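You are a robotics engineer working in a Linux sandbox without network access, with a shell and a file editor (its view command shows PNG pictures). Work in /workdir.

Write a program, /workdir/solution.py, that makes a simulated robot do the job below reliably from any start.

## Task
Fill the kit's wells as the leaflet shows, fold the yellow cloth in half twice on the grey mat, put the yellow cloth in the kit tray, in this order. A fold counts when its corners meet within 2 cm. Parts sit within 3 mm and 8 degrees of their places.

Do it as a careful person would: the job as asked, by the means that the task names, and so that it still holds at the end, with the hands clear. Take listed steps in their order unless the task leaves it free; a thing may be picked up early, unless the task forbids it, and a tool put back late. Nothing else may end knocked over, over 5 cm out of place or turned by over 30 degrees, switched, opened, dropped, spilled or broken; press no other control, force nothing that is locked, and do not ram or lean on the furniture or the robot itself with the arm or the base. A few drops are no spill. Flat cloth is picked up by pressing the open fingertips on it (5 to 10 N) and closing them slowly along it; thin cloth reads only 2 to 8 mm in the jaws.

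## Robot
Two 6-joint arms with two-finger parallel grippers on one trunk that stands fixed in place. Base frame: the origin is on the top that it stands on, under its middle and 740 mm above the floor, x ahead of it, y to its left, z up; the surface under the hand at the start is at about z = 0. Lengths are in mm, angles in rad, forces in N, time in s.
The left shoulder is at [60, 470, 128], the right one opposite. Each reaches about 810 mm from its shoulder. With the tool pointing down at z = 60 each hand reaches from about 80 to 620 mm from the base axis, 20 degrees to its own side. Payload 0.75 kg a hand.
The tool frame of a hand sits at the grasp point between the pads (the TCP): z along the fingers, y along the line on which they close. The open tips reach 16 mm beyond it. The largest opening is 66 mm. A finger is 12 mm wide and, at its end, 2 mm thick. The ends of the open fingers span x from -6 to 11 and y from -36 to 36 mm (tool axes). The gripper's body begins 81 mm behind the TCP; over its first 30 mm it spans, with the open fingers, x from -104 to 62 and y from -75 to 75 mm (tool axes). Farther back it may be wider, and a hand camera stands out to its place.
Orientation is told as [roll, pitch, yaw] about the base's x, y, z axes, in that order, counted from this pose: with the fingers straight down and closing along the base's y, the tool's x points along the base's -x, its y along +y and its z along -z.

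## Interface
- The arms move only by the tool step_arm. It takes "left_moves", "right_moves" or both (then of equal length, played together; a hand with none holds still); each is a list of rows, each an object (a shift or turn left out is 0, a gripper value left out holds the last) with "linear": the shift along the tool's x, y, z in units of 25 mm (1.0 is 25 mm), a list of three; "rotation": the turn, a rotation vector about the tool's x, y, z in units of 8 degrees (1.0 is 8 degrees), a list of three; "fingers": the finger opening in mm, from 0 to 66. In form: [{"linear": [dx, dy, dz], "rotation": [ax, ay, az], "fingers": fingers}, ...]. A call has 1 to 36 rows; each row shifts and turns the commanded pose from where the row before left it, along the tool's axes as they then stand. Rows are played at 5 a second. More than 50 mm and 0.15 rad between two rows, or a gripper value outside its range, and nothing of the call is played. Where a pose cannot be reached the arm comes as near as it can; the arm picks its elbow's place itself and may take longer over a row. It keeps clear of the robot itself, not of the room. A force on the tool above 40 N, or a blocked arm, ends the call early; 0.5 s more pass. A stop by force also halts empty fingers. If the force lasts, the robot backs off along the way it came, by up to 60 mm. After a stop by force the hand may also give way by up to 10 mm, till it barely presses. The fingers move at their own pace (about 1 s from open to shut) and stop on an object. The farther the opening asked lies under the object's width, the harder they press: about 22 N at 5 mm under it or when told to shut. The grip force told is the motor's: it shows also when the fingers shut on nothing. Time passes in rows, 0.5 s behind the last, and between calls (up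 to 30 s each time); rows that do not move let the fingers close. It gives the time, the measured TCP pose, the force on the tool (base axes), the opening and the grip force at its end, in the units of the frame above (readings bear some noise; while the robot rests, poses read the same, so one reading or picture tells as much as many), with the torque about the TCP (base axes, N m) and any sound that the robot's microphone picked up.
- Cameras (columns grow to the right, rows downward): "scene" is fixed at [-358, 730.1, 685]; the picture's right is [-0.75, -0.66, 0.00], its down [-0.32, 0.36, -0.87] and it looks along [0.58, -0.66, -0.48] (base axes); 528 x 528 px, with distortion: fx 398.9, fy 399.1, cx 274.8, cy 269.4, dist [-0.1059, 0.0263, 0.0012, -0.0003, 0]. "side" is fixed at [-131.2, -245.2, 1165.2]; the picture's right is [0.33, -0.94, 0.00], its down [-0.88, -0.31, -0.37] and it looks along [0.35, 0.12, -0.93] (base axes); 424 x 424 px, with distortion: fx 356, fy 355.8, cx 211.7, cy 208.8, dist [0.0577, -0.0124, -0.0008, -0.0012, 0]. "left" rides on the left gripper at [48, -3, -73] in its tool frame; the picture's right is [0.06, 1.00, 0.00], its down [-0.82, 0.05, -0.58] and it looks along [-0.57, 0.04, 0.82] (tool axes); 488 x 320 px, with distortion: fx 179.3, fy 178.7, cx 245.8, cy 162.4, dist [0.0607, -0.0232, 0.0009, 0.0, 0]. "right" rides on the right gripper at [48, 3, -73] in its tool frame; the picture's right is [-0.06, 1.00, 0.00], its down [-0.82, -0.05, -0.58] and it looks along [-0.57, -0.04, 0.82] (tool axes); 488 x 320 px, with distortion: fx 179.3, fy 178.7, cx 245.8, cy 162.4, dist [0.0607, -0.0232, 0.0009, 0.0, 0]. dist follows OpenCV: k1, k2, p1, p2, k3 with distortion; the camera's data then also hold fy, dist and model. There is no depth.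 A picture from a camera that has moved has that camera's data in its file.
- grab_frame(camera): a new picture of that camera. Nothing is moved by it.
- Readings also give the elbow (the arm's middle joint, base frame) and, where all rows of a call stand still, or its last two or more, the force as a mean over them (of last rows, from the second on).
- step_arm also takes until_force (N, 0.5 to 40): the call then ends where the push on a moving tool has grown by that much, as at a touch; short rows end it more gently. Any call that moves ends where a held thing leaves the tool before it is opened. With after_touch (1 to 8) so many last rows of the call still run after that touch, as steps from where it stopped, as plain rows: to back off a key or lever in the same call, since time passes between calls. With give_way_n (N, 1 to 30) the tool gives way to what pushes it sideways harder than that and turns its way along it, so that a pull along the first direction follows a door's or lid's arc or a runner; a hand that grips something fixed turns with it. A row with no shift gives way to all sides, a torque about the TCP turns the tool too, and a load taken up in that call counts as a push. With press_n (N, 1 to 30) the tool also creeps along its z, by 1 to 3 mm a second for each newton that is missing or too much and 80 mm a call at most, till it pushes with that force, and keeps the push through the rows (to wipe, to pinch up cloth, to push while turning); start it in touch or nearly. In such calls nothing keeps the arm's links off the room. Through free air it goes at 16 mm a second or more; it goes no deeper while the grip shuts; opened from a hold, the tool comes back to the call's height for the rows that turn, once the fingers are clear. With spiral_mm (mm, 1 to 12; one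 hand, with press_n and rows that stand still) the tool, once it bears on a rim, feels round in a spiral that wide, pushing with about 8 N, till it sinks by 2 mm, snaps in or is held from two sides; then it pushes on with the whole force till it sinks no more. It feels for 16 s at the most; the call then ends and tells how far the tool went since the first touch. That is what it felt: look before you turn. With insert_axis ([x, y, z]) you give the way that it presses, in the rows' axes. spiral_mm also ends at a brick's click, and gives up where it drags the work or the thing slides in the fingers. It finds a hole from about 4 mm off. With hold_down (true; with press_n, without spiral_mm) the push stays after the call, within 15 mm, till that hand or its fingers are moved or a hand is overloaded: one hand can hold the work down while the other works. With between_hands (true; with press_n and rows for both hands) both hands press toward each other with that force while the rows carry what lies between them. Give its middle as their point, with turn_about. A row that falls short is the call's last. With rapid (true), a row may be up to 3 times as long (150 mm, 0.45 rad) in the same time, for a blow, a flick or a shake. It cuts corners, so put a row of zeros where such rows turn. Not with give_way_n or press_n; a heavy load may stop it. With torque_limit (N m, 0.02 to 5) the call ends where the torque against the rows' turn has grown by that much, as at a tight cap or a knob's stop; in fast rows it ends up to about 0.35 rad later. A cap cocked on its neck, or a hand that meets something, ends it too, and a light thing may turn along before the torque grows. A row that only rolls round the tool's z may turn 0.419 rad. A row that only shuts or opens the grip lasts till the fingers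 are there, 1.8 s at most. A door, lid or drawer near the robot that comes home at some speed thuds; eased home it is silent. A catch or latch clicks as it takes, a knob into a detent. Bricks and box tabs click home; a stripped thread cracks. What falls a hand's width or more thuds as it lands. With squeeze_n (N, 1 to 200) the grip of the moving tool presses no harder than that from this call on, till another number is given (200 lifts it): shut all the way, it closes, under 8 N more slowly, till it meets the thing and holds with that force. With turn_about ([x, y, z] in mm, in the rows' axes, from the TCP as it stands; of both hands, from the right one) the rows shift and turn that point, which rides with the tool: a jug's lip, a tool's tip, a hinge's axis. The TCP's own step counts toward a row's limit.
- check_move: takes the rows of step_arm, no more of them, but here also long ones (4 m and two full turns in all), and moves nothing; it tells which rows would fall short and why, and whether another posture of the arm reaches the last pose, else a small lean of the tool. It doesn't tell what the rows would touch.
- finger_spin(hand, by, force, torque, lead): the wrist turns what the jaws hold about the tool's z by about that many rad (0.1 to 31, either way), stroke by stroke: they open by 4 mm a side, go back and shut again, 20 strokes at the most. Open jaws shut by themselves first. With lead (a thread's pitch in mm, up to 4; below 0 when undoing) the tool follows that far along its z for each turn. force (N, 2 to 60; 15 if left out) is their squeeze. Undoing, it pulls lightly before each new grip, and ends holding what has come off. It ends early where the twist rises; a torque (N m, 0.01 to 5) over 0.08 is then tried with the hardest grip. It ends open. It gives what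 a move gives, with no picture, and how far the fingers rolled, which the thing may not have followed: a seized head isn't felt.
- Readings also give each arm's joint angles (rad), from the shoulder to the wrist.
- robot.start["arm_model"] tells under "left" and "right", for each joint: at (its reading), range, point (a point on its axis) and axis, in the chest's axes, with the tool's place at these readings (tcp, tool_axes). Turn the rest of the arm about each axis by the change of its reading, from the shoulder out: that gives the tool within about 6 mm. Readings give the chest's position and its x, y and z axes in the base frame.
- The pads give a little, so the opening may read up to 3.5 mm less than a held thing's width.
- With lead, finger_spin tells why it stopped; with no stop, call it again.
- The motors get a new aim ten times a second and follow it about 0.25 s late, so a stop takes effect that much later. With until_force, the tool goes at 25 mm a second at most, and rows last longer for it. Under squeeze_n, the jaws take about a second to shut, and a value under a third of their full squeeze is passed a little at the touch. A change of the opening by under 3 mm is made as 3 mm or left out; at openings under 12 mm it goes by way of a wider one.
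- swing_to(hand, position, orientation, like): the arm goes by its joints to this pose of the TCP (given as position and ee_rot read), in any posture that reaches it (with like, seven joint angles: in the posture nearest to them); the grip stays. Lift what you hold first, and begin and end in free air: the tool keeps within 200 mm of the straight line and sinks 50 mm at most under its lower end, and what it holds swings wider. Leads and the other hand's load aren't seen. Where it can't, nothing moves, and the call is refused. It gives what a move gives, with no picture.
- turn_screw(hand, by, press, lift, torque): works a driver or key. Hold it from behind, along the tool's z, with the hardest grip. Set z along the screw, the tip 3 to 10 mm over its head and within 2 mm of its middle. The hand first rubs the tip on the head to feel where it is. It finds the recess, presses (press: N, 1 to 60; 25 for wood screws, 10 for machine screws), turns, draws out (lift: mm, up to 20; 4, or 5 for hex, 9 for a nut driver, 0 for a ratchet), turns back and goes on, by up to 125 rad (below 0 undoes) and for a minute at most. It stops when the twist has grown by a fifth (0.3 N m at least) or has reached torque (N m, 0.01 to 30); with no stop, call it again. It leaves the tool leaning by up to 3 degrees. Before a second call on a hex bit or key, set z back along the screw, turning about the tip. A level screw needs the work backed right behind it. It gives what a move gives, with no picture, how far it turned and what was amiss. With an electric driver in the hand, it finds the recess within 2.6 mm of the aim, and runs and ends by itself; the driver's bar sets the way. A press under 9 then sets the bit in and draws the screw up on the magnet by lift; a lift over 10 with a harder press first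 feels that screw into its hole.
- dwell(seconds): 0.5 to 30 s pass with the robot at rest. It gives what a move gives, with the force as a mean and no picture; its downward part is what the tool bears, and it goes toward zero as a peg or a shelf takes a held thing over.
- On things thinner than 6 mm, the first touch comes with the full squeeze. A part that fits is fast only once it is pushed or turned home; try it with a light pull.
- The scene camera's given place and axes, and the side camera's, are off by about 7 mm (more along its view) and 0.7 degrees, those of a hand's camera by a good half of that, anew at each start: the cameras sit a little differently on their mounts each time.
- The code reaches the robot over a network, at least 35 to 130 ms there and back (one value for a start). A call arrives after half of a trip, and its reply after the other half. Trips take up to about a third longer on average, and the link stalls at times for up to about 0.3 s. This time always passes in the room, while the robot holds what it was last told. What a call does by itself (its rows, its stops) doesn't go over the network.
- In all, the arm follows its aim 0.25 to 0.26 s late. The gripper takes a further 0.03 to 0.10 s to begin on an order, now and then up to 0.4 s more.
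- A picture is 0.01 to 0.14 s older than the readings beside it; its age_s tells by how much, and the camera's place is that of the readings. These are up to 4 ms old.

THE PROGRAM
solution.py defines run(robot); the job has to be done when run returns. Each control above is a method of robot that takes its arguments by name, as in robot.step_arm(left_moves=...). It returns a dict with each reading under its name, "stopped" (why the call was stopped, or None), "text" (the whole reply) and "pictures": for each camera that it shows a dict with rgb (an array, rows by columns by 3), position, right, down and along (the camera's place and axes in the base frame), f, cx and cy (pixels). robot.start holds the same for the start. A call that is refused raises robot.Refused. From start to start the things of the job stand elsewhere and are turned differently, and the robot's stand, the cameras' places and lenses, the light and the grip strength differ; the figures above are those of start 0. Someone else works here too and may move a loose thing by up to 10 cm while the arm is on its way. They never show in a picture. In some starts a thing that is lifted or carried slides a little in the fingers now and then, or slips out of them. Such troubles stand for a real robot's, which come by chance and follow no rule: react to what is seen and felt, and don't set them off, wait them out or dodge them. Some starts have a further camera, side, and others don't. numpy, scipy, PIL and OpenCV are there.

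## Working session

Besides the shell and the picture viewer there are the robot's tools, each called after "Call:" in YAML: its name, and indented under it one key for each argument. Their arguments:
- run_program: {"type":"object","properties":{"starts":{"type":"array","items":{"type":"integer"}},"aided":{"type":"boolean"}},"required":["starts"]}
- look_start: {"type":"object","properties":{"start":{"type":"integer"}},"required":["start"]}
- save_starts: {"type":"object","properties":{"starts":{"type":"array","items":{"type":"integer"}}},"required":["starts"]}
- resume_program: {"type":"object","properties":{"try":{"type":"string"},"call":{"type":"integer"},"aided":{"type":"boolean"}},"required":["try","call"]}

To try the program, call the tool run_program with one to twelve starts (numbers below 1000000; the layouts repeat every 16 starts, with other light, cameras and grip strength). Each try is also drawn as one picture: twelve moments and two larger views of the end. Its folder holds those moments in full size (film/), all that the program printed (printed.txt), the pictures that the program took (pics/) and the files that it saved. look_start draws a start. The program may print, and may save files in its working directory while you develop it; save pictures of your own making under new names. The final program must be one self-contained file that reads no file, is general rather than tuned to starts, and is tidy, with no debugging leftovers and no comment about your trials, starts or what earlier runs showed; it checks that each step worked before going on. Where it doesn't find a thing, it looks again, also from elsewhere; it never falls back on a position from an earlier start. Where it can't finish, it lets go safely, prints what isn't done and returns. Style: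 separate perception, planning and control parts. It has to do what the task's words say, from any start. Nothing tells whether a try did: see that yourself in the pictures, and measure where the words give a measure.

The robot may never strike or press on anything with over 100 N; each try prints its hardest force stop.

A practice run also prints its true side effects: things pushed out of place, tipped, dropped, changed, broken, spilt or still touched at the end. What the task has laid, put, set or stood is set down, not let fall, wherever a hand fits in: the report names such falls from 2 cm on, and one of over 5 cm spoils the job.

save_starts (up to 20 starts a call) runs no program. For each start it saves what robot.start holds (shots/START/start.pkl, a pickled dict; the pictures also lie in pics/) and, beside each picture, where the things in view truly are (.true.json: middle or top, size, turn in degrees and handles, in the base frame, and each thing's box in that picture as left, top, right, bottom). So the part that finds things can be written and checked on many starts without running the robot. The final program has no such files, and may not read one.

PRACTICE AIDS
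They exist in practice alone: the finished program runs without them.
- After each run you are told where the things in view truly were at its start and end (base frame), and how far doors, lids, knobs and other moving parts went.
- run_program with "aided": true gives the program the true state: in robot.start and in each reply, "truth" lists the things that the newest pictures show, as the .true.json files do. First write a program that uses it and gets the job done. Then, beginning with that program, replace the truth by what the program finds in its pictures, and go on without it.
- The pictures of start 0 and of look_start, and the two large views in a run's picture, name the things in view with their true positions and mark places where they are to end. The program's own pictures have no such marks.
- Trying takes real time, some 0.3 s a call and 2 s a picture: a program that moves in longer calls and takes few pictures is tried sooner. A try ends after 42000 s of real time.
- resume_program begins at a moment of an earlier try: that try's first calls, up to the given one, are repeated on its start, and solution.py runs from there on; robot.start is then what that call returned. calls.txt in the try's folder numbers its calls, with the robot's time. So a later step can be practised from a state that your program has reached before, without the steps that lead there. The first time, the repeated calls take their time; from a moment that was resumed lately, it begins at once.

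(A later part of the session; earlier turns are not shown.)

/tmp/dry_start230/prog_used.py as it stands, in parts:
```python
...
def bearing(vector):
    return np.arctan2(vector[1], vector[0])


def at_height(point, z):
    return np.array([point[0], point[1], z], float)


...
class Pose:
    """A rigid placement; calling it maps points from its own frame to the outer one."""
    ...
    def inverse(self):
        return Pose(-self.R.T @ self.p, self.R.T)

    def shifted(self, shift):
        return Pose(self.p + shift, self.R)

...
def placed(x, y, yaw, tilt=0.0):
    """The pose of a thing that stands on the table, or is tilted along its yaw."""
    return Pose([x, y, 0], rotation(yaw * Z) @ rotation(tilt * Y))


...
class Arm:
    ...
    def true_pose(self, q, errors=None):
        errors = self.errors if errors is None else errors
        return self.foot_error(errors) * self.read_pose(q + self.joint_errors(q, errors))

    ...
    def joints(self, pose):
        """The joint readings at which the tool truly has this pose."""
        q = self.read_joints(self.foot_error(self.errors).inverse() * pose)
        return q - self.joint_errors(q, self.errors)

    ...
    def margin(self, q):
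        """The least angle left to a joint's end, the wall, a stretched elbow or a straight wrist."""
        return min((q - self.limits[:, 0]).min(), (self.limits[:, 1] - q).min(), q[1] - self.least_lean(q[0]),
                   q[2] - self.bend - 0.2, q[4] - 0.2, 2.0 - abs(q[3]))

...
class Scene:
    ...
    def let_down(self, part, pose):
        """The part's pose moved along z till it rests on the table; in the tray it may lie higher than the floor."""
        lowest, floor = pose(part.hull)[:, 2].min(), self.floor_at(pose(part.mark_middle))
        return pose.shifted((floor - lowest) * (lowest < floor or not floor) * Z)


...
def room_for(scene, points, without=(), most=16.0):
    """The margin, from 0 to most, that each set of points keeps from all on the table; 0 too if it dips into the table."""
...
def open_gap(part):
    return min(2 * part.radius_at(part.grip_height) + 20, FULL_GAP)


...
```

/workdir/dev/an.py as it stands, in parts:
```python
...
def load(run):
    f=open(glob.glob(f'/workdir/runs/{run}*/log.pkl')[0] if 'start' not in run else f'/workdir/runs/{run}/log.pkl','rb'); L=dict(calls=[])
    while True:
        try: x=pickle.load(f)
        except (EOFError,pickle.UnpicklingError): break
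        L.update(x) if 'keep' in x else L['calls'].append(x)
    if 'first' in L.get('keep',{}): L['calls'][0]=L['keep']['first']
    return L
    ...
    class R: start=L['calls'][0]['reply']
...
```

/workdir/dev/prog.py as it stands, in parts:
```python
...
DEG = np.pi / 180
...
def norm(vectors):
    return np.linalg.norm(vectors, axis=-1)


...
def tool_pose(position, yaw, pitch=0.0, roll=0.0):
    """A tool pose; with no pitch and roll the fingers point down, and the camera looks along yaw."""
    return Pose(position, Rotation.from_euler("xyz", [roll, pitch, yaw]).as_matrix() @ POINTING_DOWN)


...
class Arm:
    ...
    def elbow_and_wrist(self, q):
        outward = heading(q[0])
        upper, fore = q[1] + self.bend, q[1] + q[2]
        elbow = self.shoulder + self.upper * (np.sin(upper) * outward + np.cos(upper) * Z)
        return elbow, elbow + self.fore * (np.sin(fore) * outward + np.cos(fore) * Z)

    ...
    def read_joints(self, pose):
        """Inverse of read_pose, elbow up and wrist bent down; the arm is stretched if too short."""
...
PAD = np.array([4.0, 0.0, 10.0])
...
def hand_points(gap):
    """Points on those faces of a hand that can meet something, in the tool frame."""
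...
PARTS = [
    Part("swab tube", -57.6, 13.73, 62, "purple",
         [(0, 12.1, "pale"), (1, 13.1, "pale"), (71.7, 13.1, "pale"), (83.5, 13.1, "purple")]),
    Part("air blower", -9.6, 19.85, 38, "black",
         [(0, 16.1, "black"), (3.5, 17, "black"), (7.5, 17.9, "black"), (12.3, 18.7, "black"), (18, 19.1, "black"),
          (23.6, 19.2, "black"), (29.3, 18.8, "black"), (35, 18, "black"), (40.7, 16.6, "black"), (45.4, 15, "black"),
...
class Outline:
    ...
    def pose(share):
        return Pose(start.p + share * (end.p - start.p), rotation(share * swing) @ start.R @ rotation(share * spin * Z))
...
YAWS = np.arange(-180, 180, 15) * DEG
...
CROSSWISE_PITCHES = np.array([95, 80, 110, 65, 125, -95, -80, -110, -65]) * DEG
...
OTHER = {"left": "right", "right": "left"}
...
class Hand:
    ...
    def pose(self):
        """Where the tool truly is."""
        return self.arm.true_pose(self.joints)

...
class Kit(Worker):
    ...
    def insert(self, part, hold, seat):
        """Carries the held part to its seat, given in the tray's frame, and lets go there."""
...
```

```bash
cd /workdir; cat > /tmp/body.py <<'E'
import sys,re,glob; sys.path.insert(0,'/workdir/dev')
from an import *
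from prog import *
for f in sorted(glob.glob('/workdir/runs/0[345]*/log.txt')):
    if int(f.split('/')[-2][:3])<38: continue
    t=open(f).read()
    hits=re.findall(r'\[(\d+) \d+s\] SHORT (.*meet the robot.*)',t)
    if not hits: continue
    L=load(f.split('/')[-2]); arms=L['keep']['arms']
    for n,msg in hits[:3]:
        rep=L['calls'][int(n)]['reply']
        for name in ('left','right'):
            if any(k.startswith(name+' hand out of reach') for k in rep):
                r,p,y=rep[name+'_ee_rot']; pose=tool_pose(rep[name+'_position'],y,p,r); a=arms[name]; q=a.read_joints(pose)
                pts=pose(hand_points(rep[name+'_finger_gap'])); d=norm((pts-a.shoulder)[:,:2]); k=d.argmin()
                other=rep[OTHER[name]+'_position']
                print(f.split('/')[-2],n,name,'p',pose.p.round(),'z',(pose.R[:,2]*100).round(),'q',q.round(2).tolist(),'nearest',d[k].round(),pts[k].round(),'wrist',a.elbow_and_wrist(q)[1].round(),'mast',norm(pts[:,:2]).min().round(),msg[:95][-45:])
    del L
E
python3 /tmp/body.py; sed -n 118,150p src/10_geometry.py
```

```text
038_start134 168 left p [150. 336.  17.] z [-34.  -6. -94.] q [-0.66, -0.18, 2.62, -0.31, 0.97, -0.45] nearest 102.0 [147. 418.  90.] wrist [218. 347. 205.] mast 302.0  robot's body; short by 5.0 mm and 0.0 rad)"]
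038_start134 229 left p [106. 329.  19.] z [-59.  -4. -80.] q [-0.68, -0.04, 2.6, -0.47, 1.12, 1.22] nearest 103.0 [131. 396.  81.] wrist [225. 337. 179.] mast 257.0  robot's body; short by 9.0 mm and 0.0 rad)"]
039_start147 183 left p [112. 344.  14.] z [-59.  10. -80.] q [-0.71, 0.01, 2.57, -0.35, 1.16, 1.22] nearest 104.0 [ 95. 372. 119.] wrist [229. 325. 175.] mast 258.0 obot's body; short by 4.0 mm and 0.017 rad)"]
039_start147 186 left p [106. 342.  17.] z [-58.   9. -81.] q [-0.73, -0.02, 2.58, -0.36, 1.15, 1.21] nearest 103.0 [ 88. 371. 122.] wrist [222. 325. 179.] mast 254.0  robot's body; short by 9.0 mm and 0.0 rad)"]
040_start154 469 left p [199. 402.  57.] z [ -1.  33. -94.] q [-0.76, -0.33, 2.57, 0.26, 1.16, 0.76] nearest 88.0 [125. 411. 137.] wrist [202. 335. 245.] mast 298.0  robot's body; short by 3.0 mm and 0.0 rad)"]
041_start166 408 left p [108. 303.  20.] z [-59. -31. -75.] q [-0.57, -0.04, 2.66, -0.72, 1.06, 1.66] nearest 105.0 [ 87. 368. 106.] wrist [226. 364. 169.] mast 268.0  robot's body; short by 6.0 mm and 0.0 rad)"]
041_start167 359 left p [207. 414.  50.] z [ -7.  22. -97.] q [-0.55, -0.35, 2.59, 0.17, 1.08, -2.38] nearest 96.0 [132. 406. 127.] wrist [221. 370. 244.] mast 371.0  robot's body; short by 5.0 mm and 0.0 rad)"]
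041_start167 383 left p [204. 400.  34.] z [ -7.  22. -97.] q [-0.62, -0.27, 2.6, 0.16, 1.01, 0.69] nearest 99.0 [128. 399. 113.] wrist [218. 356. 228.] mast 325.0  robot's body; short by 4.0 mm and 0.0 rad)"]
041_start167 385 left p [205. 399.  33.] z [ -7.  22. -97.] q [-0.62, -0.27, 2.6, 0.16, 1.01, 0.69] nearest 100.0 [129. 398. 112.] wrist [219. 356. 227.] mast 326.0  robot's body; short by 3.0 mm and 0.0 rad)"]
041_start170 368 left p [205. 399.  44.] z [  1.  21. -98.] q [-0.67, -0.35, 2.62, 0.2, 1.01, -2.16] nearest 88.0 [132. 419. 121.] wrist [204. 357. 239.] mast 350.0  robot's body; short by 7.0 mm and 0.0 rad)"]
041_start170 392 left p [203. 388.  31.] z [  1.  22. -98.] q [-0.72, -0.29, 2.62, 0.21, 0.96, 0.92] nearest 90.0 [132. 415. 110.] wrist [201. 345. 226.] mast 296.0  robot's body; short by 4.0 mm and 0.0 rad)"]
041_start170 394 left p [204. 388.  28.] z [  1.  22. -98.] q [-0.72, -0.28, 2.62, 0.21, 0.94, 0.92] nearest 91.0 [132. 415. 107.] wrist [202. 345. 223.] mast 297.0  robot's body; short by 4.0 mm and 0.0 rad)"]
041_start172 279 right p [52. 46. 46.] z [-25. -27. -93.] q [1.5, 0.91, 0.78, 0.24, 1.75, 1.02] nearest 456.0 [ 84. -14. 133.] wrist [102.  99. 232.] mast 32.0  robot's body; short by 5.0 mm and 0.0 rad)"]
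042_start182 215 left p [100. 326.  19.] z [-60.  -4. -80.] q [-0.7, -0.04, 2.61, -0.48, 1.12, 1.2] nearest 101.0 [126. 393.  82.] wrist [220. 334. 178.] mast 252.0  robot's body; short by 7.0 mm and 0.0 rad)"]
043_start198 135 left p [108. 328.  18.] z [-59.  -4. -81.] q [-0.68, -0.04, 2.6, -0.46, 1.12, 1.21] nearest 105.0 [133. 395.  81.] wrist [225. 335. 179.] mast 256.0  robot's body; short by 5.0 mm and 0.0 rad)"]
059_start230 76 right p [ 142. -416.  108.] z [-66. -15. -74.] q [0.38, -0.23, 2.44, 0.1, 1.67, -0.2] nearest 82.0 [ 138. -446.   96.] wrist [ 274. -385.  255.] mast 367.0 robot's body; short by 14.0 mm and 0.0 rad)"]
059_start232 88 right p [ -2.  15. 391.] z [ 33.  41. -85.] q [1.88, 0.58, 0.2, -0.5, 1.99, 0.55] nearest 370.0 [ -54. -118.  577.] wrist [-69. -66. 561.] mast 3.0 bot's body; short by 14.0 mm and 0.035 rad)"]
059_start235 112 right p [ 270. -447.   50.] z [ 50.  66. -56.] q [-0.78, -0.12, 2.81, 1.18, 1.09, -2.58] nearest 103.0 [ 163. -457.   71.] wrist [ 170. -578.  163.] mast 472.0  robot's body; short by 8.0 mm and 0.0 rad)"]
059_start235 131 right p [ 270. -448.   49.] z [ 50.  64. -58.] q [-0.77, -0.13, 2.81, 1.18, 1.07, -2.57] nearest 103.0 [ 163. -457.   70.] wrist [ 170. -576.  164.] mast 472.0  robot's body; short by 5.0 mm and 0.0 rad)"]
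059_start235 150 right p [ 270. -445.   42.] z [ 48.  62. -62.] q [-0.72, -0.14, 2.82, 1.19, 1.01, -2.53] nearest 103.0 [ 139. -536.  165.] wrist [ 174. -569.  166.] mast 468.0 robot's body; short by 13.0 mm and 0.0 rad)"]
059_start237 260 right p [ 273. -441.   51.] z [ 48.  68. -55.] q [-0.75, -0.1, 2.8, 1.19, 1.1, -2.64] nearest 106.0 [ 165. -457.   68.] wrist [ 176. -578.  161.] mast 472.0 robot's body; short by 11.0 mm and 0.0 rad)"]
059_start237 280 right p [ 272. -442.   50.] z [ 47.  68. -56.] q [-0.74, -0.09, 2.79, 1.18, 1.1, -2.64] nearest 106.0 [ 165. -459.   67.] wrist [ 178. -578.  161.] mast 473.0 robot's body; short by 12.0 mm and 0.0 rad)"]
059_start237 300 right p [ 272. -442.   50.] z [ 47.  68. -57.] q [-0.74, -0.1, 2.79, 1.17, 1.09, -2.62] nearest 105.0 [ 165. -460.   68.] wrist [ 179. -578.  163.] mast 473.0 robot's body; short by 11.0 mm and 0.0 rad)"]
def robust_fit(residuals, start, prior, spread, scale, rounds=5):
    """Gauss-Newton fit that plays down residuals beyond scale; prior and spread hold each unknown."""
    x = np.array(start, float)
    for _ in range(rounds):
        r = residuals(x)
        jacobian = np.array([residuals(x + step) - r for step in np.diag(spread * 1e-3)]).T * 1e3
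        weight = 1 / (scale ** 2 + r ** 2) / 4
        hessian = jacobian.T @ (jacobian * weight[:, None]) + np.eye(len(x))
        x = x - spread * np.linalg.solve(hessian, jacobian.T @ (weight * r) + (x - prior) / spread)
    return x


class Arm:
    """Kinematics of one arm, and the errors by which its true pose differs from the one read.

    The errors are six joint offsets, two bends under the arm's weight, the shift and tilt of its
    foot and the shift and turn of the hand's camera.
    """

    ERROR_SPREAD = np.r_[np.array([1.5, 1, 1, 3, 2, 3, 0.5, 0.5]) * DEG, 3, 3, 2, 0.2 * DEG, 0.2 * DEG,
                         4, 4, 4, np.full(3, 0.4 * DEG)]
    ELBOW_LEAST_Y = -605.0

    def __init__(self, model, chest):
        joints = [0, 1, 3, 4, 5, 6]
        shoulder, elbow, wrist = np.array(model["point"])[[1, 3, 5]]
        self.shoulder = shoulder + chest
        self.upper, self.fore = norm(elbow - shoulder), norm(wrist - elbow)
        self.hand = norm(model["tcp"] - wrist)
        outward = np.cross(model["axis"][1], Z)
        self.bend = np.arctan2((elbow - shoulder) @ outward, (elbow - shoulder)[2]) - model["at"][1]
        self.limits = np.array(model["range"])[joints]
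        self.errors = np.zeros(len(self.ERROR_SPREAD))
```

```bash
cd /workdir; cat /tmp/why.py; cat /tmp/mc.py; cat src/20_parts.py; sed -n 1,60p src/35_scene.py
```

```text
import sys; sys.path.insert(0,'/workdir/dev')
from an import *
import json
S=pickle.load(open('/workdir/dev/scenes.pkl','rb'))
def layout(k):
    T={t['name']:t for f in glob.glob(f'/workdir/shots/{k}/pics/*.true.json') for t in (lambda j: j if isinstance(j,list) else j.get('things',j.get('truth')))(json.load(open(f))) if 'centre' in t}
    return {p:Pose(at_height(T[p.name]['centre'],0)) for p in PARTS}
for k,i,x,y,h,rel in ((4,1,330,-61,135,0),(10,0,273,-278,170,1),(8,2,231,-68,-61,1),(10,3,320,-271,-145,1),(4,1,323,-222,93,1)):
    arms,sc=S[k]; where=layout(k); part=PARTS[i]; arm=arms['right']; sc.parts={p:(sc.tray*p.well if j<i else where[p]) for j,p in enumerate(PARTS)}
    h=h*DEG+rel*bearing(arm.shoulder-[x,y,0]); sc.parts[part]=pose=sc.let_down(part,placed(x,y,h,(97 if i==1 else 90)*DEG))
    print(k,part.name,'grip at',pose(part.grip_height*Z).round(),'heading',round(h/DEG),'tray',sc.tray.inverse()(pose(part.grip_height*Z)).round(),{p.name[:3]:(q.p-pose(part.grip_height*Z))[:2].round().tolist() for p,q in sc.parts.items() if p is not part})
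    for pitch in np.r_[CROSSWISE_PITCHES]:
        grip = tool_pose(part.grip_height * Z, 0, pitch) * Pose(-PAD); poses=[pose*placed(0,0,yaw)*grip for yaw in YAWS]
        pts=np.array([p(hand_points(open_gap(part)-11)) for p in poses]); ok=pts[...,2].min(1)>2
        room=room_for(sc,pts,[part]); ease=np.array([arm.margin(arm.joints(p)) for p in poses])
        print('  ',round(pitch/DEG),[(int(room[j]),round(ease[j],2)) for j in np.flatnonzero(ok)])
import sys; sys.path.insert(0,'/workdir/dev')
from an import *
import json,time,collections
S=pickle.load(open('/workdir/dev/scenes.pkl','rb')); rng=np.random.default_rng(int(sys.argv[1])); C=collections.Counter()
def layout(k):
    T={t['name']:t for f in glob.glob(f'/workdir/shots/{k}/pics/*.true.json') for t in (lambda j: j if isinstance(j,list) else j.get('things',j.get('truth')))(json.load(open(f))) if 'centre' in t}
    return {p:Pose(at_height(T[p.name]['centre'],0)) for p in PARTS}
ks=list(S) if isinstance(S,dict) else range(len(S))
for n in range(int(sys.argv[2])):
    k=rng.choice(list(ks)); arms,sc=S[k]; where=layout(k); i=rng.choice([1,1,1,0,2,3,4,4]); part=PARTS[i]; arm=arms['right']
    sc.parts={p:(sc.tray*p.well if j<i else where[p]) for j,p in enumerate(PARTS)}; sc.seated=PARTS[:i]
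    for _ in range(200):
        s=rng.random(); spot=where[part].p*s+(1-s)*(sc.tray*part.well).p+rng.normal(0,30,3)*[1,1,0]
        pose=sc.let_down(part,placed(*spot[:2],rng.uniform(-np.pi,np.pi),(97 if i==1 else 92 if i==2 else rng.choice([90,90,90]) if i==4 else 90)*DEG))
        if room_for(sc,pose(part.rings(np.arange(0,part.height,4)))[None]+Z*.5,[part])[0]>0: break
    sc.parts[part]=pose; t=time.time(); out=[]
    for stage in range(6):
        s=plan_seating(arm,sc,part)
        try: tr=s or plan_righting(arm,sc,part)
        except Unfinished: out.append('none'); break
        pitch=round(np.arctan2(-tr.grip.R[0,2],-tr.grip.R[2,2])/DEG)
        out.append(('well' if s else 'clear' if tr.part is not part else 'lay' if tr.goal.leans else 'stand',pitch,round(tr.gap-open_gap(part))))
        if s: break
        sc.parts[tr.part]=tr.goal; out.append(tr.goal.p.round())
    C[' '.join(o if isinstance(o,str) else o[0] for o in out if not isinstance(o,np.ndarray))]+=1
    print(k,part.name,pose.p.round(),round(pose.tilt/DEG),round(wrap(bearing(pose.R[:,2])-bearing(arms['right'].shoulder-pose.p))/DEG),'tray',sc.tray.inverse()(pose(part.grip_height*Z)).round(),out,round(time.time()-t,1))
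print(C)


@dataclass(eq=False)
class Part:
    """A round part of the kit and its well.

    The profile runs from the foot up: height, radius, and the colour of the band below that height.
    The mark is the colour by which the part is found.
    """
    name: str
    well_y: float
    well_radius: float
    grip_height: float
    mark: str
    profile: list

    def __post_init__(self):
        self.heights, self.radii = np.array([ring[:2] for ring in self.profile], float).T
        self.height, self.radius = self.heights[-1], self.radii.max()
        self.well = Pose([WELLS_X, self.well_y, TRAY_FLOOR])
        self.mark_middle = np.mean([z for z in np.arange(self.height) if self.colour_at(z) == self.mark]) * Z
        self.hull = self.rings(self.heights)

    def radius_at(self, z):
        return np.interp(z, self.heights, self.radii, left=0, right=0)

    def colour_at(self, z):
        return self.profile[np.clip(np.searchsorted(self.heights, z), 1, len(self.profile) - 1)][2]

    def rings(self, heights, spokes=12, beyond=0.0):
        """Points round the part at these heights, on its surface or so far beyond it."""
        z, angle = grid(heights, np.arange(spokes) * 2 * np.pi / spokes).T
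        return (self.radius_at(z)[:, None] + beyond) * heading(angle) + z[:, None] * Z

    def is_clear(self, points, eye, reaches, room):
        """Whether the line from each point toward the eye stays that much outside the part at these reaches."""
        line = points[:, None] + unit(eye - points)[:, None] * reaches[:, None]
        inside = (line[..., 2] > 0) & (line[..., 2] < self.height)
        return ~(inside & (norm(line[..., :2]) < self.radius_at(line[..., 2]) + room)).any(1)


# In the order of the leaflet's steps.
PARTS = [
    Part("swab tube", -57.6, 13.73, 62, "purple",
         [(0, 12.1, "pale"), (1, 13.1, "pale"), (71.7, 13.1, "pale"), (83.5, 13.1, "purple")]),
    Part("air blower", -9.6, 19.85, 38, "black",
         [(0, 16.1, "black"), (3.5, 17, "black"), (7.5, 17.9, "black"), (12.3, 18.7, "black"), (18, 19.1, "black"),
          (23.6, 19.2, "black"), (29.3, 18.8, "black"), (35, 18, "black"), (40.7, 16.6, "black"), (45.4, 15, "black"),
          (50.2, 12.7, "black"), (54, 10.1, "black"), (57.8, 6.1, "black"), (65.5, 6.1, "steel"), (69.5, 3, "steel"),
          (97.3, 1.5, "steel")]),
    Part("dust brush", -99.4, 11.16, 41, "red",
         [(0, 9, "red"), (1, 10, "red"), (37.6, 10, "red"), (50.4, 9.5, "steel"), (69, 11.7, "black")]),
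    Part("spray bottle", 98.6, 17.28, 52, "green",
         [(0, 15.6, "pale"), (1, 16.6, "pale"), (65.3, 16.6, "pale"), (76.7, 10.5, "pale"), (99.5, 10.5, "green")]),
    Part("putty jar", 45.4, 22.95, 37, "orange",
         [(0, 21, "rust"), (1, 22, "rust"), (8.6, 22, "rust"), (30, 22, "pale"), (44.7, 22, "orange")]),
]


# ======================================================================================
# Perception: tray, mat and leaflet, and the arms' calibration on them
# ======================================================================================

def outline(half, count):
    """Points round a level rectangle of these half sides, at the height half[2]."""
    run = np.linspace(-0.85, 0.85, count)
    return np.concatenate([grid([-1, 1], run, [1]), grid(run, [-1, 1], [1])]) * half


TRAY_TEMPLATE = [("blue", np.r_[grid(np.linspace(-120, 50, 4), [-112, -60, 60, 112], [15]), grid([-120, 50], [-20, 20], [15])]),
                 ("dark", grid([78, 124], np.linspace(-112, 112, 6), [FOAM_TOP])),
                 ("not blue", outline(TRAY_RIM + [16, 16, -15], 5))]
MAT_TEMPLATE = [("not wood", outline(MAT_HALF - [12, 12, 0], 12)), ("wood", outline(MAT_HALF + [12, 12, 0], 12))]


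def leaflet_face(up, across):
    """Points in the plane of the leaflet's front, by share of its height and by y."""
    spots = grid(up, across)
    return np.c_[LEAFLET_HALF[0] * (spots[:, 0] - 1), spots[:, 1], LEAFLET_HEIGHT * spots[:, 0]]


LEAFLET_TEMPLATE = [("white", np.r_[leaflet_face([0.03, 0.86], np.linspace(-200, 200, 9)),
                                    leaflet_face(np.linspace(0.1, 0.8, 6), [-204, 204])]),
                    ("not white", np.r_[grid([-LEAFLET_HALF[0] - 9], np.linspace(-200, 200, 12), [0]),
                                        leaflet_face(np.linspace(0.03, 0.3, 5), [-222, 222])])]


def tray_edges(eye):
    """The tray's edges that show from a point in its frame: those out of blue, and those out of black."""
    blue, black = [], []
    for axis, run in ((X, 112 * Y), (Y, 116 * X)):
        for outward in (axis, -axis):
            beyond = eye @ outward - TRAY_RIM @ axis
            if abs(beyond - 10) > 30:
                size = TRAY_RIM if beyond < 0 else TRAY_FOOT
                middle = (outward + Z) * size
                blue.append(Edge.line(middle - run, middle + run, outward, 32))
    for corner, other, inward in (((1, -1), (1, 1), -X), ((1, 1), (0.6, 1), -Y), ((1, -1), (0.6, -1), Y)):
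        start, end = (np.r_[ends * TRAY_INSIDE, FOAM_TOP] for ends in (np.array(corner), np.array(other)))
        if (eye - start) @ inward < 0:
            start, end = at_height(start, TRAY_RIM[2]), at_height(end, TRAY_RIM[2])
        blue.append(Edge.line(start + 10 * unit(end - start), end - 4 * unit(end - start), inward, int(norm(end - start) / 6)))
    middle = np.array([FOAM_FRONT, 0, FOAM_TOP if eye[0] > FOAM_FRONT else TRAY_FLOOR])
    blue.append(Edge.line(middle - 116 * Y, middle + 116 * Y, X, 36))
    angles = np.linspace(0, 2 * np.pi, 20, endpoint=False)
    for part in PARTS:
        centre = np.array([WELLS_X, part.well_y, FOAM_TOP])
        rim = centre + part.well_radius * heading(angles)
        on_floor = rim + (rim - eye) * (FOAM_TOP - TRAY_FLOOR) / (eye[2] - FOAM_TOP)
        beyond = norm((on_floor - centre)[:, :2]) - part.well_radius
        blue.append(Edge.circle(centre, part.well_radius, angles[beyond < -2.5]))
        black.append(Edge.circle(centre, part.well_radius, angles[beyond > 3.5]))
    return Edge.joined(blue), Edge.joined(black)


def sight_tray(view, camera, reach):
    blue, black = tray_edges(camera.p)
```

```bash
cd /workdir; for s in 228 234 232 230 236; do echo == $s; grep -E "BENCH|again|SHORT|STOP|HINDERED|fits" runs/059_start$s/log.txt | cut -c1-250 | awk '/BENCH in/{print;next} /MOVE/{exit} {print}' | head -42; done
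```

```text
== 228
[44 72s] BENCH in swab tube
[55 89s] BENCH drop air blower table [ 307.4 -157.    17.3] 50 108
[55 89s] HINDERED air blower bench 55.1
[61 100s] fits [(np.float64(0.25), array([ 288., -133.,    5.]), 19, -165), (np.float64(0.25), array([ 288., -133.,    5.]), 20, -161), (np.float64(0.23), array([ 288., -132.,    5.]), 19, -163), (np.float64(0.19), array([ 293., -130.,   15.]), 72, -
[61 100s] again air blower None
[69 119s] fits [(np.float64(0.39), array([ 286., -147.,   23.]), 99, 104), (np.float64(0.29), array([ 285., -147.,   26.]), 103, 102), (np.float64(0.28), array([101., 428.,  20.]), 92, -46), (np.float64(0.27), array([143., 393.,  24.]), 100, 168)]
[75 153s] fits [(np.float64(0.43), array([ 290., -147.,   22.]), 97, 106), (np.float64(0.43), array([ 286., -148.,   23.]), 99, 103), (np.float64(0.41), array([ 289., -147.,   23.]), 98, 105), (np.float64(0.34), array([ 286., -148.,   21.]), 94, 103)
[75 153s] again air blower (array([ 290.2, -147.5,   22.4]), 97, 106)
[78 185s] BENCH truth air blower {'centre': [276, -101, 15], 'tilt': 97}
[84 203s] BENCH set down [ 405. -455.    0.] 0 pitch 0
[90 217s] BENCH let go [ 401.5 -454.4    1. ] 1
[96 225s] again spray bottle (array([ 401.2, -454.6,    0. ]), 0, 0)
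[98 228s] BENCH truth spray bottle {'centre': [402, -454, 51], 'tilt': 0}
[106 249s] BENCH set down [ 475. -490.    0.] 0 pitch 0
[111 264s] BENCH let go [ 477.4 -490.7    5.8] 1
[117 272s] again dust brush (array([ 479.7, -491.6,    0. ]), 0, 0)
[119 274s] BENCH truth dust brush {'centre': [481, -490, 35], 'tilt': 0}
[127 295s] BENCH set down [ 335. -210.    0.] 0 pitch 0
[132 302s] BENCH let go [ 336.  -211.4   -1.4] 0
[138 310s] again putty jar (array([ 336.4, -209.6,    0. ]), 0, 0)
[141 313s] BENCH truth putty jar {'centre': [337, -209, 23], 'tilt': 0}
[150 332s] BENCH set down [ 300. -455.    0.] 0 pitch 0
[155 340s] BENCH let go [ 305.3 -452.1    1.6] 1
[161 348s] again putty jar (array([ 303.6, -452.7,    0. ]), 0, 0)
[163 350s] BENCH truth putty jar {'centre': [304, -452, 23], 'tilt': 0}
[169 367s] BENCH set down [ 335. -420.    0.] 0 pitch 0
[174 375s] BENCH let go [ 336.6 -420.9   -0.5] 0
[180 382s] again putty jar (array([ 337.3, -420.8,    0. ]), 0, 0)
[183 385s] BENCH truth putty jar {'centre': [338, -420, 23], 'tilt': 0}
[189 402s] BENCH set down [ 300. -455.    0.] 0 pitch 0
[194 409s] BENCH let go [ 299.  -456.    -0.8] 0
[200 416s] again putty jar (array([ 299.9, -456.7,    0. ]), 0, 0)
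[202 418s] BENCH truth putty jar {'centre': [301, -456, 23], 'tilt': 0}
[213 443s] again putty jar (array([ 331.5, -502.8,    0. ]), 0, 0)
[215 445s] BENCH truth putty jar {'centre': [332, -502, 23], 'tilt': 0}
[223 467s] BENCH set down [ 405. -420.    0.] 0 pitch 0
[229 476s] BENCH let go [ 404.9 -420.1    0.2] 0
[235 483s] again spray bottle (array([ 404.2, -420.3,    0. ]), 0, 0)
[237 485s] BENCH truth spray bottle {'centre': [405, -420, 51], 'tilt': 0}
[242 504s] BENCH set down [ 405. -420.    0.] 0 pitch 0
[248 513s] BENCH let go [ 404.2 -419.7   -1.7] 0
[254 520s] again spray bottle (array([ 404.5, -419.8,    0. ]), 0, 0)
== 234
[42 71s] BENCH in swab tube
[52 87s] BENCH drop air blower table [ 320.4 -373.2   17.3] 50 -118
[52 87s] HINDERED air blower bench 54.2
[58 96s] fits [(np.float64(0.54), array([ 394., -480.,   23.]), 98, -158), (np.float64(0.51), array([ 395., -481.,   23.]), 98, -159), (np.float64(0.51), array([ 395., -481.,   23.]), 98, -159), (np.float64(0.46), array([ 392., -481.,   15.]), 76, -1
[64 125s] fits [(np.float64(0.63), array([ 393., -478.,   23.]), 98, -157), (np.float64(0.62), array([ 393., -478.,   23.]), 98, -157), (np.float64(0.61), array([ 393., -477.,   23.]), 98, -157), (np.float64(0.57), array([ 393., -477.,   23.]), 98, -
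[64 125s] again air blower (array([ 393.4, -478. ,   22.8]), 98, -157)
[67 136s] BENCH truth air blower {'centre': [350, -497, 16], 'tilt': 97}
[76 148s] BENCH set down [ 405. -490.    0.] 0 pitch 42
[82 163s] BENCH let go [ 403.6 -490.5    4.6] 0
[88 174s] again air blower (array([ 403.1, -489.3,    0. ]), 0, 0)
[90 177s] BENCH truth air blower {'centre': [403, -489, 49], 'tilt': 0}
[108 200s] BENCH in air blower
[128 223s] BENCH in dust brush
[140 239s] BENCH drop spray bottle table [ 337.8 -325.9   17.1] 50 -102
[140 239s] HINDERED spray bottle bench 53.0
[146 247s] fits [(np.float64(0.73), array([ 295., -307.,   18.]), 92, -115), (np.float64(0.73), array([ 295., -307.,   18.]), 92, -115), (np.float64(0.72), array([ 295., -307.,   18.]), 92, -115), (np.float64(0.72), array([ 295., -307.,   19.]), 93, 
[152 265s] fits [(np.float64(0.78), array([ 296., -307.,   20.]), 93, -115), (np.float64(0.78), array([ 296., -307.,   19.]), 93, -115), (np.float64(0.78), array([ 296., -307.,   19.]), 92, -115), (np.float64(0.77), array([ 296., -307.,   20.]), 93, 
[152 265s] again spray bottle (array([ 295.7, -307. ,   19.5]), 93, -115)
[155 276s] BENCH truth spray bottle {'centre': [275, -352, 17], 'tilt': 90}
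[161 294s] BENCH set down [ 370. -420.    0.] 0 pitch 0
[166 302s] BENCH let go [ 375.6 -415.4    1. ] 2
[172 310s] again putty jar (array([ 376.8, -414.7,    0. ]), 0, 0)
[174 312s] BENCH truth putty jar {'centre': [377, -415, 23], 'tilt': 0}
[180 329s] BENCH set down [ 335. -455.    0.] 0 pitch 0
[185 337s] BENCH let go [ 336.7 -452.    -1.1] 1
[191 344s] again putty jar (array([ 336.7, -451.9,    0. ]), 0, 0)
[193 346s] BENCH truth putty jar {'centre': [337, -452, 23], 'tilt': 0}
[201 367s] BENCH set down [ 370. -385.    0.] 0 pitch 0
[206 376s] BENCH let go [ 374.6 -382.5   -0. ] 1
[212 383s] again putty jar (array([ 374.5, -382.6,    0. ]), 0, 0)
[214 385s] BENCH truth putty jar {'centre': [374, -383, 23], 'tilt': 0}
[220 405s] BENCH set down [ 440. -385.    0.] 0 pitch 0
[225 412s] BENCH let go [ 446.4 -380.7   -0.4] 2
[231 419s] again putty jar (array([ 446.1, -381. ,    0. ]), 0, 0)
[233 422s] BENCH truth putty jar {'centre': [447, -381, 23], 'tilt': 0}
[244 448s] again putty jar (array([ 531.6, -381.8,    0. ]), 0, 0)
[246 450s] BENCH truth putty jar {'centre': [532, -382, 23], 'tilt': 0}
[253 474s] BENCH set down [ 405. -385.    0.] 0 pitch 0
[258 482s] BENCH let go [ 407.8 -383.1    0.5] 1
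[264 489s] again putty jar (array([ 407.8, -383.6,    0. ]), 0, 0)
[266 491s] BENCH truth putty jar {'centre': [408, -384, 23], 'tilt': 0}
[272 511s] BENCH set down [ 370. -420.    0.] 0 pitch 0
== 232
[45 75s] BENCH in swab tube
[53 84s] STOP stopped in row 4 (right hand): the held thing left the tool; the commanded pose is now the measured one
[56 89s] STOP stopped in row 4 (right hand): the force on the tool passed its limit at 53 N (the readings are from after the stop); the commanded pose is now the me
[57 91s] BENCH drop air blower well [ 184.5 -223.6   40. ] 0 0
[57 91s] HINDERED air blower bench 54.5
[63 97s] fits [(np.float64(0.29), array([ 195., -249.,   17.]), 55, 165), (np.float64(0.28), array([ 162., -260.,   42.]), 86, 101), (np.float64(0.28), array([ 165., -262.,   48.]), 89, 102), (np.float64(0.26), array([ 189., -226.,   20.]), 36, -124)
[63 97s] again air blower None
[71 134s] fits [(np.float64(0.34), array([ 199., -230.,   19.]), 71, 178), (np.float64(0.28), array([ 191., -209.,   25.]), 87, -119), (np.float64(0.28), array([ 190., -208.,   27.]), 89, -119), (np.float64(0.27), array([ 188., -252.,   33.]), 93, 11
[71 134s] again air blower None
[84 185s] STOP stopped in row 10 (right hand): the force on the tool passed its limit at 47 N (the readings are from after the stop); the commanded pose is now the m
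[86 186s] STOP stopped in row 4 (right hand): the force on the tool passed its limit at 61 N (the readings are from after the stop); the commanded pose is now the me
[87 186s] fits [(np.float64(0.39), array([ 73., 361.,   7.]), 28, 85), (np.float64(0.28), array([ 200., -250.,   19.]), 69, 163), (np.float64(0.27), array([ 168., -208.,   48.]), 94, -106), (np.float64(0.26), array([ 142., -298.,   27.]), 89, -24)]
[88 222s] SHORT ["row 24 (row 24: the arm would meet the robot's body; short by 14.0 mm and 0.035 rad)"]
[94 234s] SHORT ['row 13 (row 13: the arm is stretched; short by 11.0 mm and 0.017 rad)']
[96 234s] fits [(np.float64(0.34), array([ 74., 415.,  23.]), 98, 164), (np.float64(0.34), array([ 40., 429.,  74.]), 139, -70), (np.float64(0.33), array([ 35., 427.,  75.]), 140, -66), (np.float64(0.33), array([ 99., 429.,  59.]), 126, -128)]
[96 234s] again air blower None
[96 234s] BENCH truth air blower {'centre': [151, -230, 50], 'tilt': 60}
[96 234s] BENCH FAILED air blower the air blower isn't found anywhere
[114 285s] BENCH in dust brush
[123 296s] fits [(np.float64(0.68), array([ 291., -327.,   15.]), 72, 171), (np.float64(0.68), array([ 291., -327.,   15.]), 72, 171), (np.float64(0.68), array([ 291., -327.,   15.]), 72, 171), (np.float64(0.68), array([ 291., -327.,   16.]), 72, 171
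[129 313s] fits [(np.float64(0.67), array([ 292., -328.,   16.]), 74, 171), (np.float64(0.66), array([ 292., -328.,   16.]), 74, 172), (np.float64(0.65), array([ 293., -328.,   16.]), 74, 171), (np.float64(0.65), array([ 292., -328.,   15.]), 73, 171
[129 313s] again spray bottle (array([ 292.3, -327.5,   15.6]), 74, 171)
[132 323s] BENCH truth spray bottle {'centre': [246, -320, 30], 'tilt': 73}
[139 337s] BENCH set down [ 370. -385.    0.] 0 pitch -57
[145 350s] BENCH let go [ 368.8 -385.8    1.5] 1
[151 360s] again spray bottle (array([ 367.4, -386.5,    0. ]), 0, 0)
[153 362s] BENCH truth spray bottle {'centre': [368, -387, 51], 'tilt': 0}
[168 382s] BENCH in spray bottle
[177 399s] BENCH drop putty jar table [ 290.7 -181.    24. ] 62 -83
[177 399s] HINDERED putty jar bench 64.1
[183 408s] fits [(np.float64(0.71), array([ 360., -190.,   22.]), 89, -87), (np.float64(0.69), array([ 360., -190.,   22.]), 89, -88), (np.float64(0.69), array([ 360., -189.,   23.]), 91, -87), (np.float64(0.69), array([ 360., -189.,   23.]), 91, -87
[190 426s] fits [(np.float64(0.7), array([ 359., -189.,   22.]), 90, -87), (np.float64(0.68), array([ 359., -189.,   22.]), 90, -87), (np.float64(0.68), array([ 359., -189.,   22.]), 89, -87), (np.float64(0.67), array([ 359., -189.,   22.]), 90, -87)
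[190 426s] again putty jar (array([ 359.4, -189.1,   22. ]), 90, -87)
[193 438s] BENCH truth putty jar {'centre': [361, -212, 22], 'tilt': 89}
[193 438s] BENCH FAILED putty jar the hand can't get at the putty jar
== 230
[46 72s] BENCH in swab tube
[58 87s] BENCH drop air blower rim [ 265.1 -219.6   42. ] 0 0
[58 87s] HINDERED air blower bench 55.0
[64 93s] fits [(np.float64(0.38), array([ 340., -219.,   19.]), 91, 1), (np.float64(0.38), array([ 340., -219.,   20.]), 91, 0), (np.float64(0.37), array([ 340., -219.,   20.]), 91, 0), (np.float64(0.36), array([ 340., -219.,   20.]), 91, 0)]
[70 128s] fits [(np.float64(0.54), array([ 159., -411.,   10.]), 40, -135), (np.float64(0.45), array([ 339., -219.,   19.]), 90, 0), (np.float64(0.44), array([ 339., -219.,   19.]), 89, 2), (np.float64(0.44), array([ 339., -219.,   19.]), 90, 1)]
[70 128s] again air blower (array([ 159.2, -411.2,   10.4]), 40, -135)
[73 157s] BENCH truth air blower {'centre': [388, -218, 20], 'tilt': 88}
[76 174s] SHORT ["row 10 (row 10: the arm would meet the robot's body; short by 14.0 mm and 0.0 rad)"]
[83 182s] fits [(np.float64(0.13), array([ 220., -113.,   20.]), 80, -68), (np.float64(0.13), array([ 226., -114.,   19.]), 69, -109), (np.float64(0.13), array([ 228., -113.,   21.]), 83, -112), (np.float64(0.11), array([ 244., -153.,   38.]), 109, 1
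[83 182s] again air blower None
[91 202s] fits [(np.float64(0.39), array([ 339., -219.,   18.]), 86, 1), (np.float64(0.39), array([ 339., -219.,   18.]), 87, 1), (np.float64(0.39), array([ 339., -219.,   18.]), 85, 2), (np.float64(0.38), array([ 339., -220.,   17.]), 85, 2)]
[97 229s] fits [(np.float64(0.47), array([ 339., -219.,   18.]), 88, 1), (np.float64(0.47), array([ 339., -218.,   18.]), 88, 1), (np.float64(0.46), array([ 339., -219.,   19.]), 89, 1), (np.float64(0.45), array([ 339., -220.,   18.]), 87, 2)]
[97 229s] again air blower (array([ 339.1, -218.7,   18.5]), 88, 1)
[100 260s] BENCH truth air blower {'centre': [388, -218, 20], 'tilt': 88}
[106 278s] BENCH set down [ 370.  -490.    19.2] 90 pitch 95
[112 292s] BENCH let go [ 369.2 -490.2   20.8] 90
[118 300s] fits [(np.float64(0.38), array([ 368., -494.,   22.]), 96, -146), (np.float64(0.38), array([ 368., -494.,   22.]), 96, -146), (np.float64(0.37), array([ 368., -494.,   22.]), 97, -146), (np.float64(0.36), array([ 367., -492.,   21.]), 94, 
[124 327s] fits [(np.float64(0.37), array([ 366., -492.,   23.]), 98, -144), (np.float64(0.35), array([ 367., -492.,   22.]), 98, -145), (np.float64(0.35), array([ 366., -492.,   22.]), 96, -144), (np.float64(0.35), array([ 367., -492.,   22.]), 96, 
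[124 327s] again air blower None
[133 366s] fits [(np.float64(0.36), array([ 366., -491.,   23.]), 99, -143), (np.float64(0.35), array([ 367., -492.,   22.]), 96, -145), (np.float64(0.34), array([ 366., -492.,   22.]), 96, -144), (np.float64(0.34), array([ 366., -492.,   22.]), 96, 
[133 366s] again air blower None
[149 423s] fits [(np.float64(0.37), array([ 366., -492.,   23.]), 98, -144), (np.float64(0.35), array([ 367., -492.,   22.]), 98, -145), (np.float64(0.35), array([ 366., -492.,   22.]), 96, -144), (np.float64(0.35), array([ 367., -492.,   22.]), 96, 
[149 423s] again air blower None
[149 423s] BENCH truth air blower {'centre': [329, -520, 16], 'tilt': 97}
[149 423s] BENCH FAILED air blower the air blower isn't found anywhere
[169 476s] BENCH in dust brush
[185 496s] BENCH in spray bottle
[197 513s] BENCH drop putty jar well [ 234.5 -182.5   40. ] 0 0
[197 513s] HINDERED putty jar bench 64.0
[203 520s] fits [(np.float64(0.67), array([ 237., -173.,   23.]), 42, -178), (np.float64(0.63), array([ 237., -173.,   22.]), 41, -178), (np.float64(0.63), array([ 237., -173.,   22.]), 41, -178), (np.float64(0.62), array([ 237., -173.,   22.]), 41, 
[209 537s] fits [(np.float64(0.65), array([ 237., -173.,   22.]), 41, -179), (np.float64(0.65), array([ 237., -173.,   21.]), 41, -179), (np.float64(0.65), array([ 237., -174.,   21.]), 41, -179), (np.float64(0.64), array([ 237., -174.,   22.]), 41, 
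[209 537s] again putty jar (array([ 237.1, -173.5,   21.6]), 41, -179)
[212 550s] BENCH truth putty jar {'centre': [222, -174, 37], 'tilt': 42}
[219 565s] BENCH set down [ 335. -175.    0.] 0 pitch 0
[225 575s] BENCH let go [ 337.4 -171.4    3. ] 1
[231 584s] again putty jar (array([ 336.6, -170.8,    0. ]), 0, 0)
[233 586s] BENCH truth putty jar {'centre': [336, -171, 23], 'tilt': 0}
[252 608s] BENCH in putty jar
== 236
[43 75s] BENCH in swab tube
[56 92s] BENCH drop air blower well [ 245.8 -223.8   40. ] 0 0
[56 92s] HINDERED air blower bench 54.1
[62 98s] fits [(np.float64(0.32), array([ 236., -209.,   66.]), 114, -111), (np.float64(0.31), array([ 219., -206.,   41.]), 94, -98), (np.float64(0.3), array([ 254., -238.,   24.]), 68, 155), (np.float64(0.28), array([ 221., -254.,   21.]), 81, 101)
[62 98s] again air blower None
[70 133s] fits [(np.float64(0.25), array([115., 330.,  59.]), 126, 50), (np.float64(0.25), array([ 250., -249.,   28.]), 90, 119), (np.float64(0.25), array([117., 397.,  14.]), 60, -68), (np.float64(0.24), array([ 249., -215.,   35.]), 104, -123)]
[70 133s] again air blower None
[86 188s] fits [(np.float64(0.37), array([ 252., -240.,   35.]), 80, 152), (np.float64(0.36), array([ 253., -238.,   33.]), 80, 153), (np.float64(0.33), array([ 250., -244.,   56.]), 93, 149), (np.float64(0.3), array([ 229., -212.,   78.]), 121, -108
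[86 188s] again air blower None
[86 188s] BENCH truth air blower {'centre': [210, -216, 46], 'tilt': 83}
[86 188s] BENCH FAILED air blower the air blower isn't found anywhere
[108 243s] BENCH in dust brush
[126 266s] BENCH in spray bottle
[136 283s] BENCH drop putty jar well [ 239.7 -166.3   40. ] 0 0
[136 283s] HINDERED putty jar bench 64.4
[142 293s] fits [(np.float64(0.77), array([ 234., -171.,    5.]), 0, 142), (np.float64(0.68), array([ 237., -161.,    9.]), 15, -108), (np.float64(0.67), array([ 238., -164.,    8.]), 12, -116), (np.float64(0.65), array([ 238., -165.,    9.]), 10, -1
[142 293s] again putty jar (array([ 234.2, -171.3,    4.7]), 0, 0)
[144 299s] BENCH truth putty jar {'centre': [235, -171, 27], 'tilt': 0}
[144 299s] BENCH in putty jar
```

```bash
cd /workdir; cat > /tmp/why2.py <<'E'
import sys; sys.path.insert(0,'/workdir/dev')
from an import *
import json
def layout(k):
    T={t['name']:t for f in glob.glob(f'/workdir/shots/{k}/pics/*.true.json') for t in (lambda j: j if isinstance(j,list) else j.get('things',j.get('truth')))(json.load(open(f))) if 'centre' in t}
    return {p:Pose(at_height(T[p.name]['centre'],0)) for p in PARTS}
S=pickle.load(open('/workdir/dev/scenes.pkl','rb'))
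for k,i,x,y,h,tilt in ((4,1,290,-147,106,97),(10,3,296,-307,-115,91),(11,2,197,-369,-4,92),(8,4,359,-189,-87,90)):
    arms,sc=S[k]; where=layout(k); part=PARTS[i]; arm=arms['right']; sc.parts={p:(sc.tray*p.well if j<i else where[p]) for j,p in enumerate(PARTS)}
    sc.parts[part]=pose=sc.let_down(part,placed(x,y,h*DEG,tilt*DEG))
    print(k,part.name,'grip at',pose(part.grip_height*Z).round(),'tray',sc.tray.inverse()(pose(part.grip_height*Z)).round(),'leaflet',sc.leaflet.inverse()(pose(part.grip_height*Z)).round(),{p.name[:3]:(q.p-pose(part.grip_height*Z))[:2].round().tolist() for p,q in sc.parts.items() if p is not part})
    for pitch in np.r_[CROSSWISE_PITCHES]:
        grip = tool_pose(part.grip_height * Z, 0, pitch) * Pose(-PAD); poses=[pose*placed(0,0,yaw)*grip for yaw in YAWS]
        pts=np.array([p(hand_points(open_gap(part)-11)) for p in poses]); ok=pts[...,2].min(1)>2
        room=room_for(sc,pts,[part]); ease=np.array([arm.margin(arm.joints(p)) for p in poses]); above=np.array([arm.margin(arm.joints(p.shifted(70*Z))) for p in poses])
        print('  ',round(pitch/DEG),[(int(room[j]),float(round(ease[j],2)),float(round(above[j],2))) for j in np.flatnonzero(ok)])
print(arm.limits)
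E
python3 /tmp/why2.py; python3 - <<'E'
import sys; sys.path.insert(0,'/workdir/dev')
from an import *
L=load('059_start232'); a=L['keep']['arms']['right']; sc=L['keep']['scene']; print(sc.leaflet.p,bearing(sc.leaflet.R[:,0])/DEG)
for n in range(52,58),range(80,90):
  for i in n:
    c=L['calls'][i]; r=c['reply']
    if 'right_position' in r:
        ro,p,y=r['right_ee_rot']; pose=a.true_pose(a.read_joints(tool_pose(r['right_position'],y,p,ro))); print(i,c['name'],pose.p.round(),(pose.R[:,2]*100).round(),r['right_elbow'],r['right_wrist_force'],(r.get('stopped') or '')[:90])
E
```

```text
4 air blower grip at [ 280. -111.   18.] tray [151. 110.  18.] leaflet [-225.   19.   18.] {'swa': [-51.0, -167.0], 'dus': [45.0, 107.0], 'spr': [54.0, -75.0], 'put': [45.0, -191.0]}
   95 [(0, 0.64, 0.65), (0, 0.72, 0.69), (0, 0.39, 0.47)]
   80 [(0, 0.49, 0.53), (0, 0.6, 0.47), (0, 0.25, 0.33)]
   110 [(0, 0.63, 0.84), (0, 0.81, 0.88), (0, 0.33, 0.56)]
   65 [(0, 0.42, 0.45), (0, 0.41, 0.24), (0, 0.19, 0.28)]
   125 [(0, 0.51, 0.69), (0, 0.78, 0.95), (0, 0.21, 0.4)]
   -95 [(0, 0.62, 0.83), (0, 0.83, 0.93), (0, 0.7, 0.68)]
   -80 [(0, 0.79, 0.89), (0, 0.7, 0.69), (0, 0.58, 0.46)]
   -110 [(0, 0.34, 0.57), (0, 0.64, 0.84), (0, 0.8, 0.89)]
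   -65 [(0, 0.63, 0.62), (0, 0.55, 0.45), (0, 0.41, 0.24)]
10 spray bottle grip at [ 274. -354.   17.] tray [ 150. -133.   17.] leaflet [-259. -271.   17.] {'swa': [-49.0, 76.0], 'air': [-48.0, 124.0], 'dus': [-49.0, 34.0], 'put': [104.0, 140.0]}
   95 [(0, 0.65, 0.83), (0, 0.55, 0.61), (0, 0.82, 0.92)]
   80 [(0, 0.44, 0.69), (0, 0.26, 0.58), (0, 0.68, 0.8)]
   110 [(0, 0.85, 0.87), (0, 0.77, 0.74), (0, 0.95, 0.75)]
   65 [(0, 0.34, 0.55), (0, 0.01, 0.38), (0, 0.55, 0.66)]
   125 [(0, 0.89, 0.67), (0, 0.93, 0.72), (0, 0.79, 0.58)]
   -95 [(0, 0.8, 0.76), (0, 0.5, 0.52), (0, 0.04, 0.17)]
   -80 [(0, 0.66, 0.78), (0, 0.44, 0.67), (0, 0.25, 0.39)]
   -110 [(0, 0.62, 0.62), (0, 0.33, 0.37), (0, -0.04, 0.07)]
   -65 [(0, 0.53, 0.64), (0, 0.34, 0.53), (0, 0.01, 0.38)]
11 dust brush grip at [ 238. -372.   13.] tray [ 114. -149.   13.] leaflet [-289. -300.   13.] {'swa': [-12.0, 92.0], 'air': [-12.0, 140.0], 'spr': [167.0, 41.0], 'put': [97.0, 202.0]}
   95 [(0, 0.48, 0.6), (0, 0.04, 0.19), (0, 0.59, 0.58)]
   80 [(0, 0.37, 0.4)]
   110 [(0, 0.34, 0.28)]
   65 [(0, 0.25, 0.3)]
   125 [(0, 0.22, 0.05)]
   -95 [(0, 0.61, 0.63), (0, 0.51, 0.64), (1, 0.42, 0.56)]
   -80 [(0, 0.65, 0.77)]
   -110 [(0, 0.36, 0.33)]
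   -65 [(0, 0.8, 0.78)]
8 putty jar grip at [ 361. -226.   22.] tray [287.  -6.  22.] leaflet [-115. -155.   22.] {'swa': [-187.0, -52.0], 'air': [-187.0, -4.0], 'dus': [-187.0, -94.0], 'spr': [-187.0, 104.0]}
   95 [(0, 0.84, 0.95), (0, 0.6, 0.81), (0, 0.46, 0.64), (0, 0.61, 0.44), (0, 0.77, 0.7)]
   80 [(0, 0.65, 0.86), (0, 0.34, 0.58), (0, 0.85, 0.86)]
   110 [(0, 0.78, 0.74), (0, 0.87, 0.93), (0, 0.66, 0.52)]
   65 [(0, 0.55, 0.74), (0, 0.22, 0.43), (0, 0.85, 0.97)]
   125 [(0, 0.64, 0.53), (0, 0.71, 0.68), (0, 0.51, 0.34)]
   -95 [(0, 0.62, 0.44), (0, 0.78, 0.7), (0, 0.74, 0.76), (0, 0.46, 0.54), (0, -0.04, 0.18)]
   -80 [(0, 0.86, 0.86), (0, 0.64, 0.86), (0, 0.33, 0.57)]
   -110 [(0, 0.68, 0.52), (0, 0.58, 0.63), (0, 0.29, 0.39)]
   -65 [(0, 0.84, 0.98), (0, 0.54, 0.74), (0, 0.22, 0.43)]
[[-3.1  3.1]
 [-1.8  1.2]
 [ 0.   3.1]
 [-3.1  3.1]
 [-1.8  2.2]
 [-3.1  3.1]]
[475.  -70.7   0. ] 0.4166666666666665
52 step_arm [ 369. -387.   47.] [  -0.   -0. -100.] [135.0, -449.0, 424.1] [-6.6, -0.9, 0.0] 
53 step_arm [ 370. -388.   90.] [   0.    0. -100.] [113.1, -454.9, 429.1] [0.4, 0.1, -0.6] stopped in row 4 (right hand): the held thing left the tool; the commanded pose is now the
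54 step_arm [ 370. -388.  133.] [  -0.   -0. -100.] [97.1, -460.0, 432.1] [-1.2, -0.3, -4.6] 
55 step_arm [ 194. -221.  118.] [   3.    0. -100.] [62.1, -465.9, 434.0] [-1.3, -8.9, 14.7] 
56 step_arm [ 193. -220.  118.] [   3.    1. -100.] [60.8, -466.9, 434.1] [-0.7, -2.5, 0.1] stopped in row 4 (right hand): the force on the tool passed its limit at 53 N (the reading
57 step_arm [ 193. -220.  119.] [   3.    1. -100.] [62.1, -467.1, 434.1] [-0.9, -2.2, -0.6] 
80 step_arm [ 308. -515.  209.] [ -7.   9. -99.] [31.0, -463.9, 432.0] [-4.8, 0.7, -4.3] 
82 step_arm [ 301. -550.  210.] [  -9.   -1. -100.] [33.0, -462.0, 433.1] [-1.4, 1.7, -0.8] 
84 step_arm [ 470. -338.  292.] [-14.   2. -99.] [231.0, -418.0, 376.0] [5.5, 3.8, 7.4] stopped in row 10 (right hand): the force on the tool passed its limit at 47 N (the readin
86 step_arm [ 467. -352.  296.] [-16.   0. -99.] [230.1, -422.1, 377.0] [-1.2, -0.1, 0.1] stopped in row 4 (right hand): the force on the tool passed its limit at 61 N (the reading
88 step_arm [ -3.  12. 388.] [ 31.  39. -87.] [-3.9, -271.1, 351.0] [1.6, -3.9, -1.8] 
```

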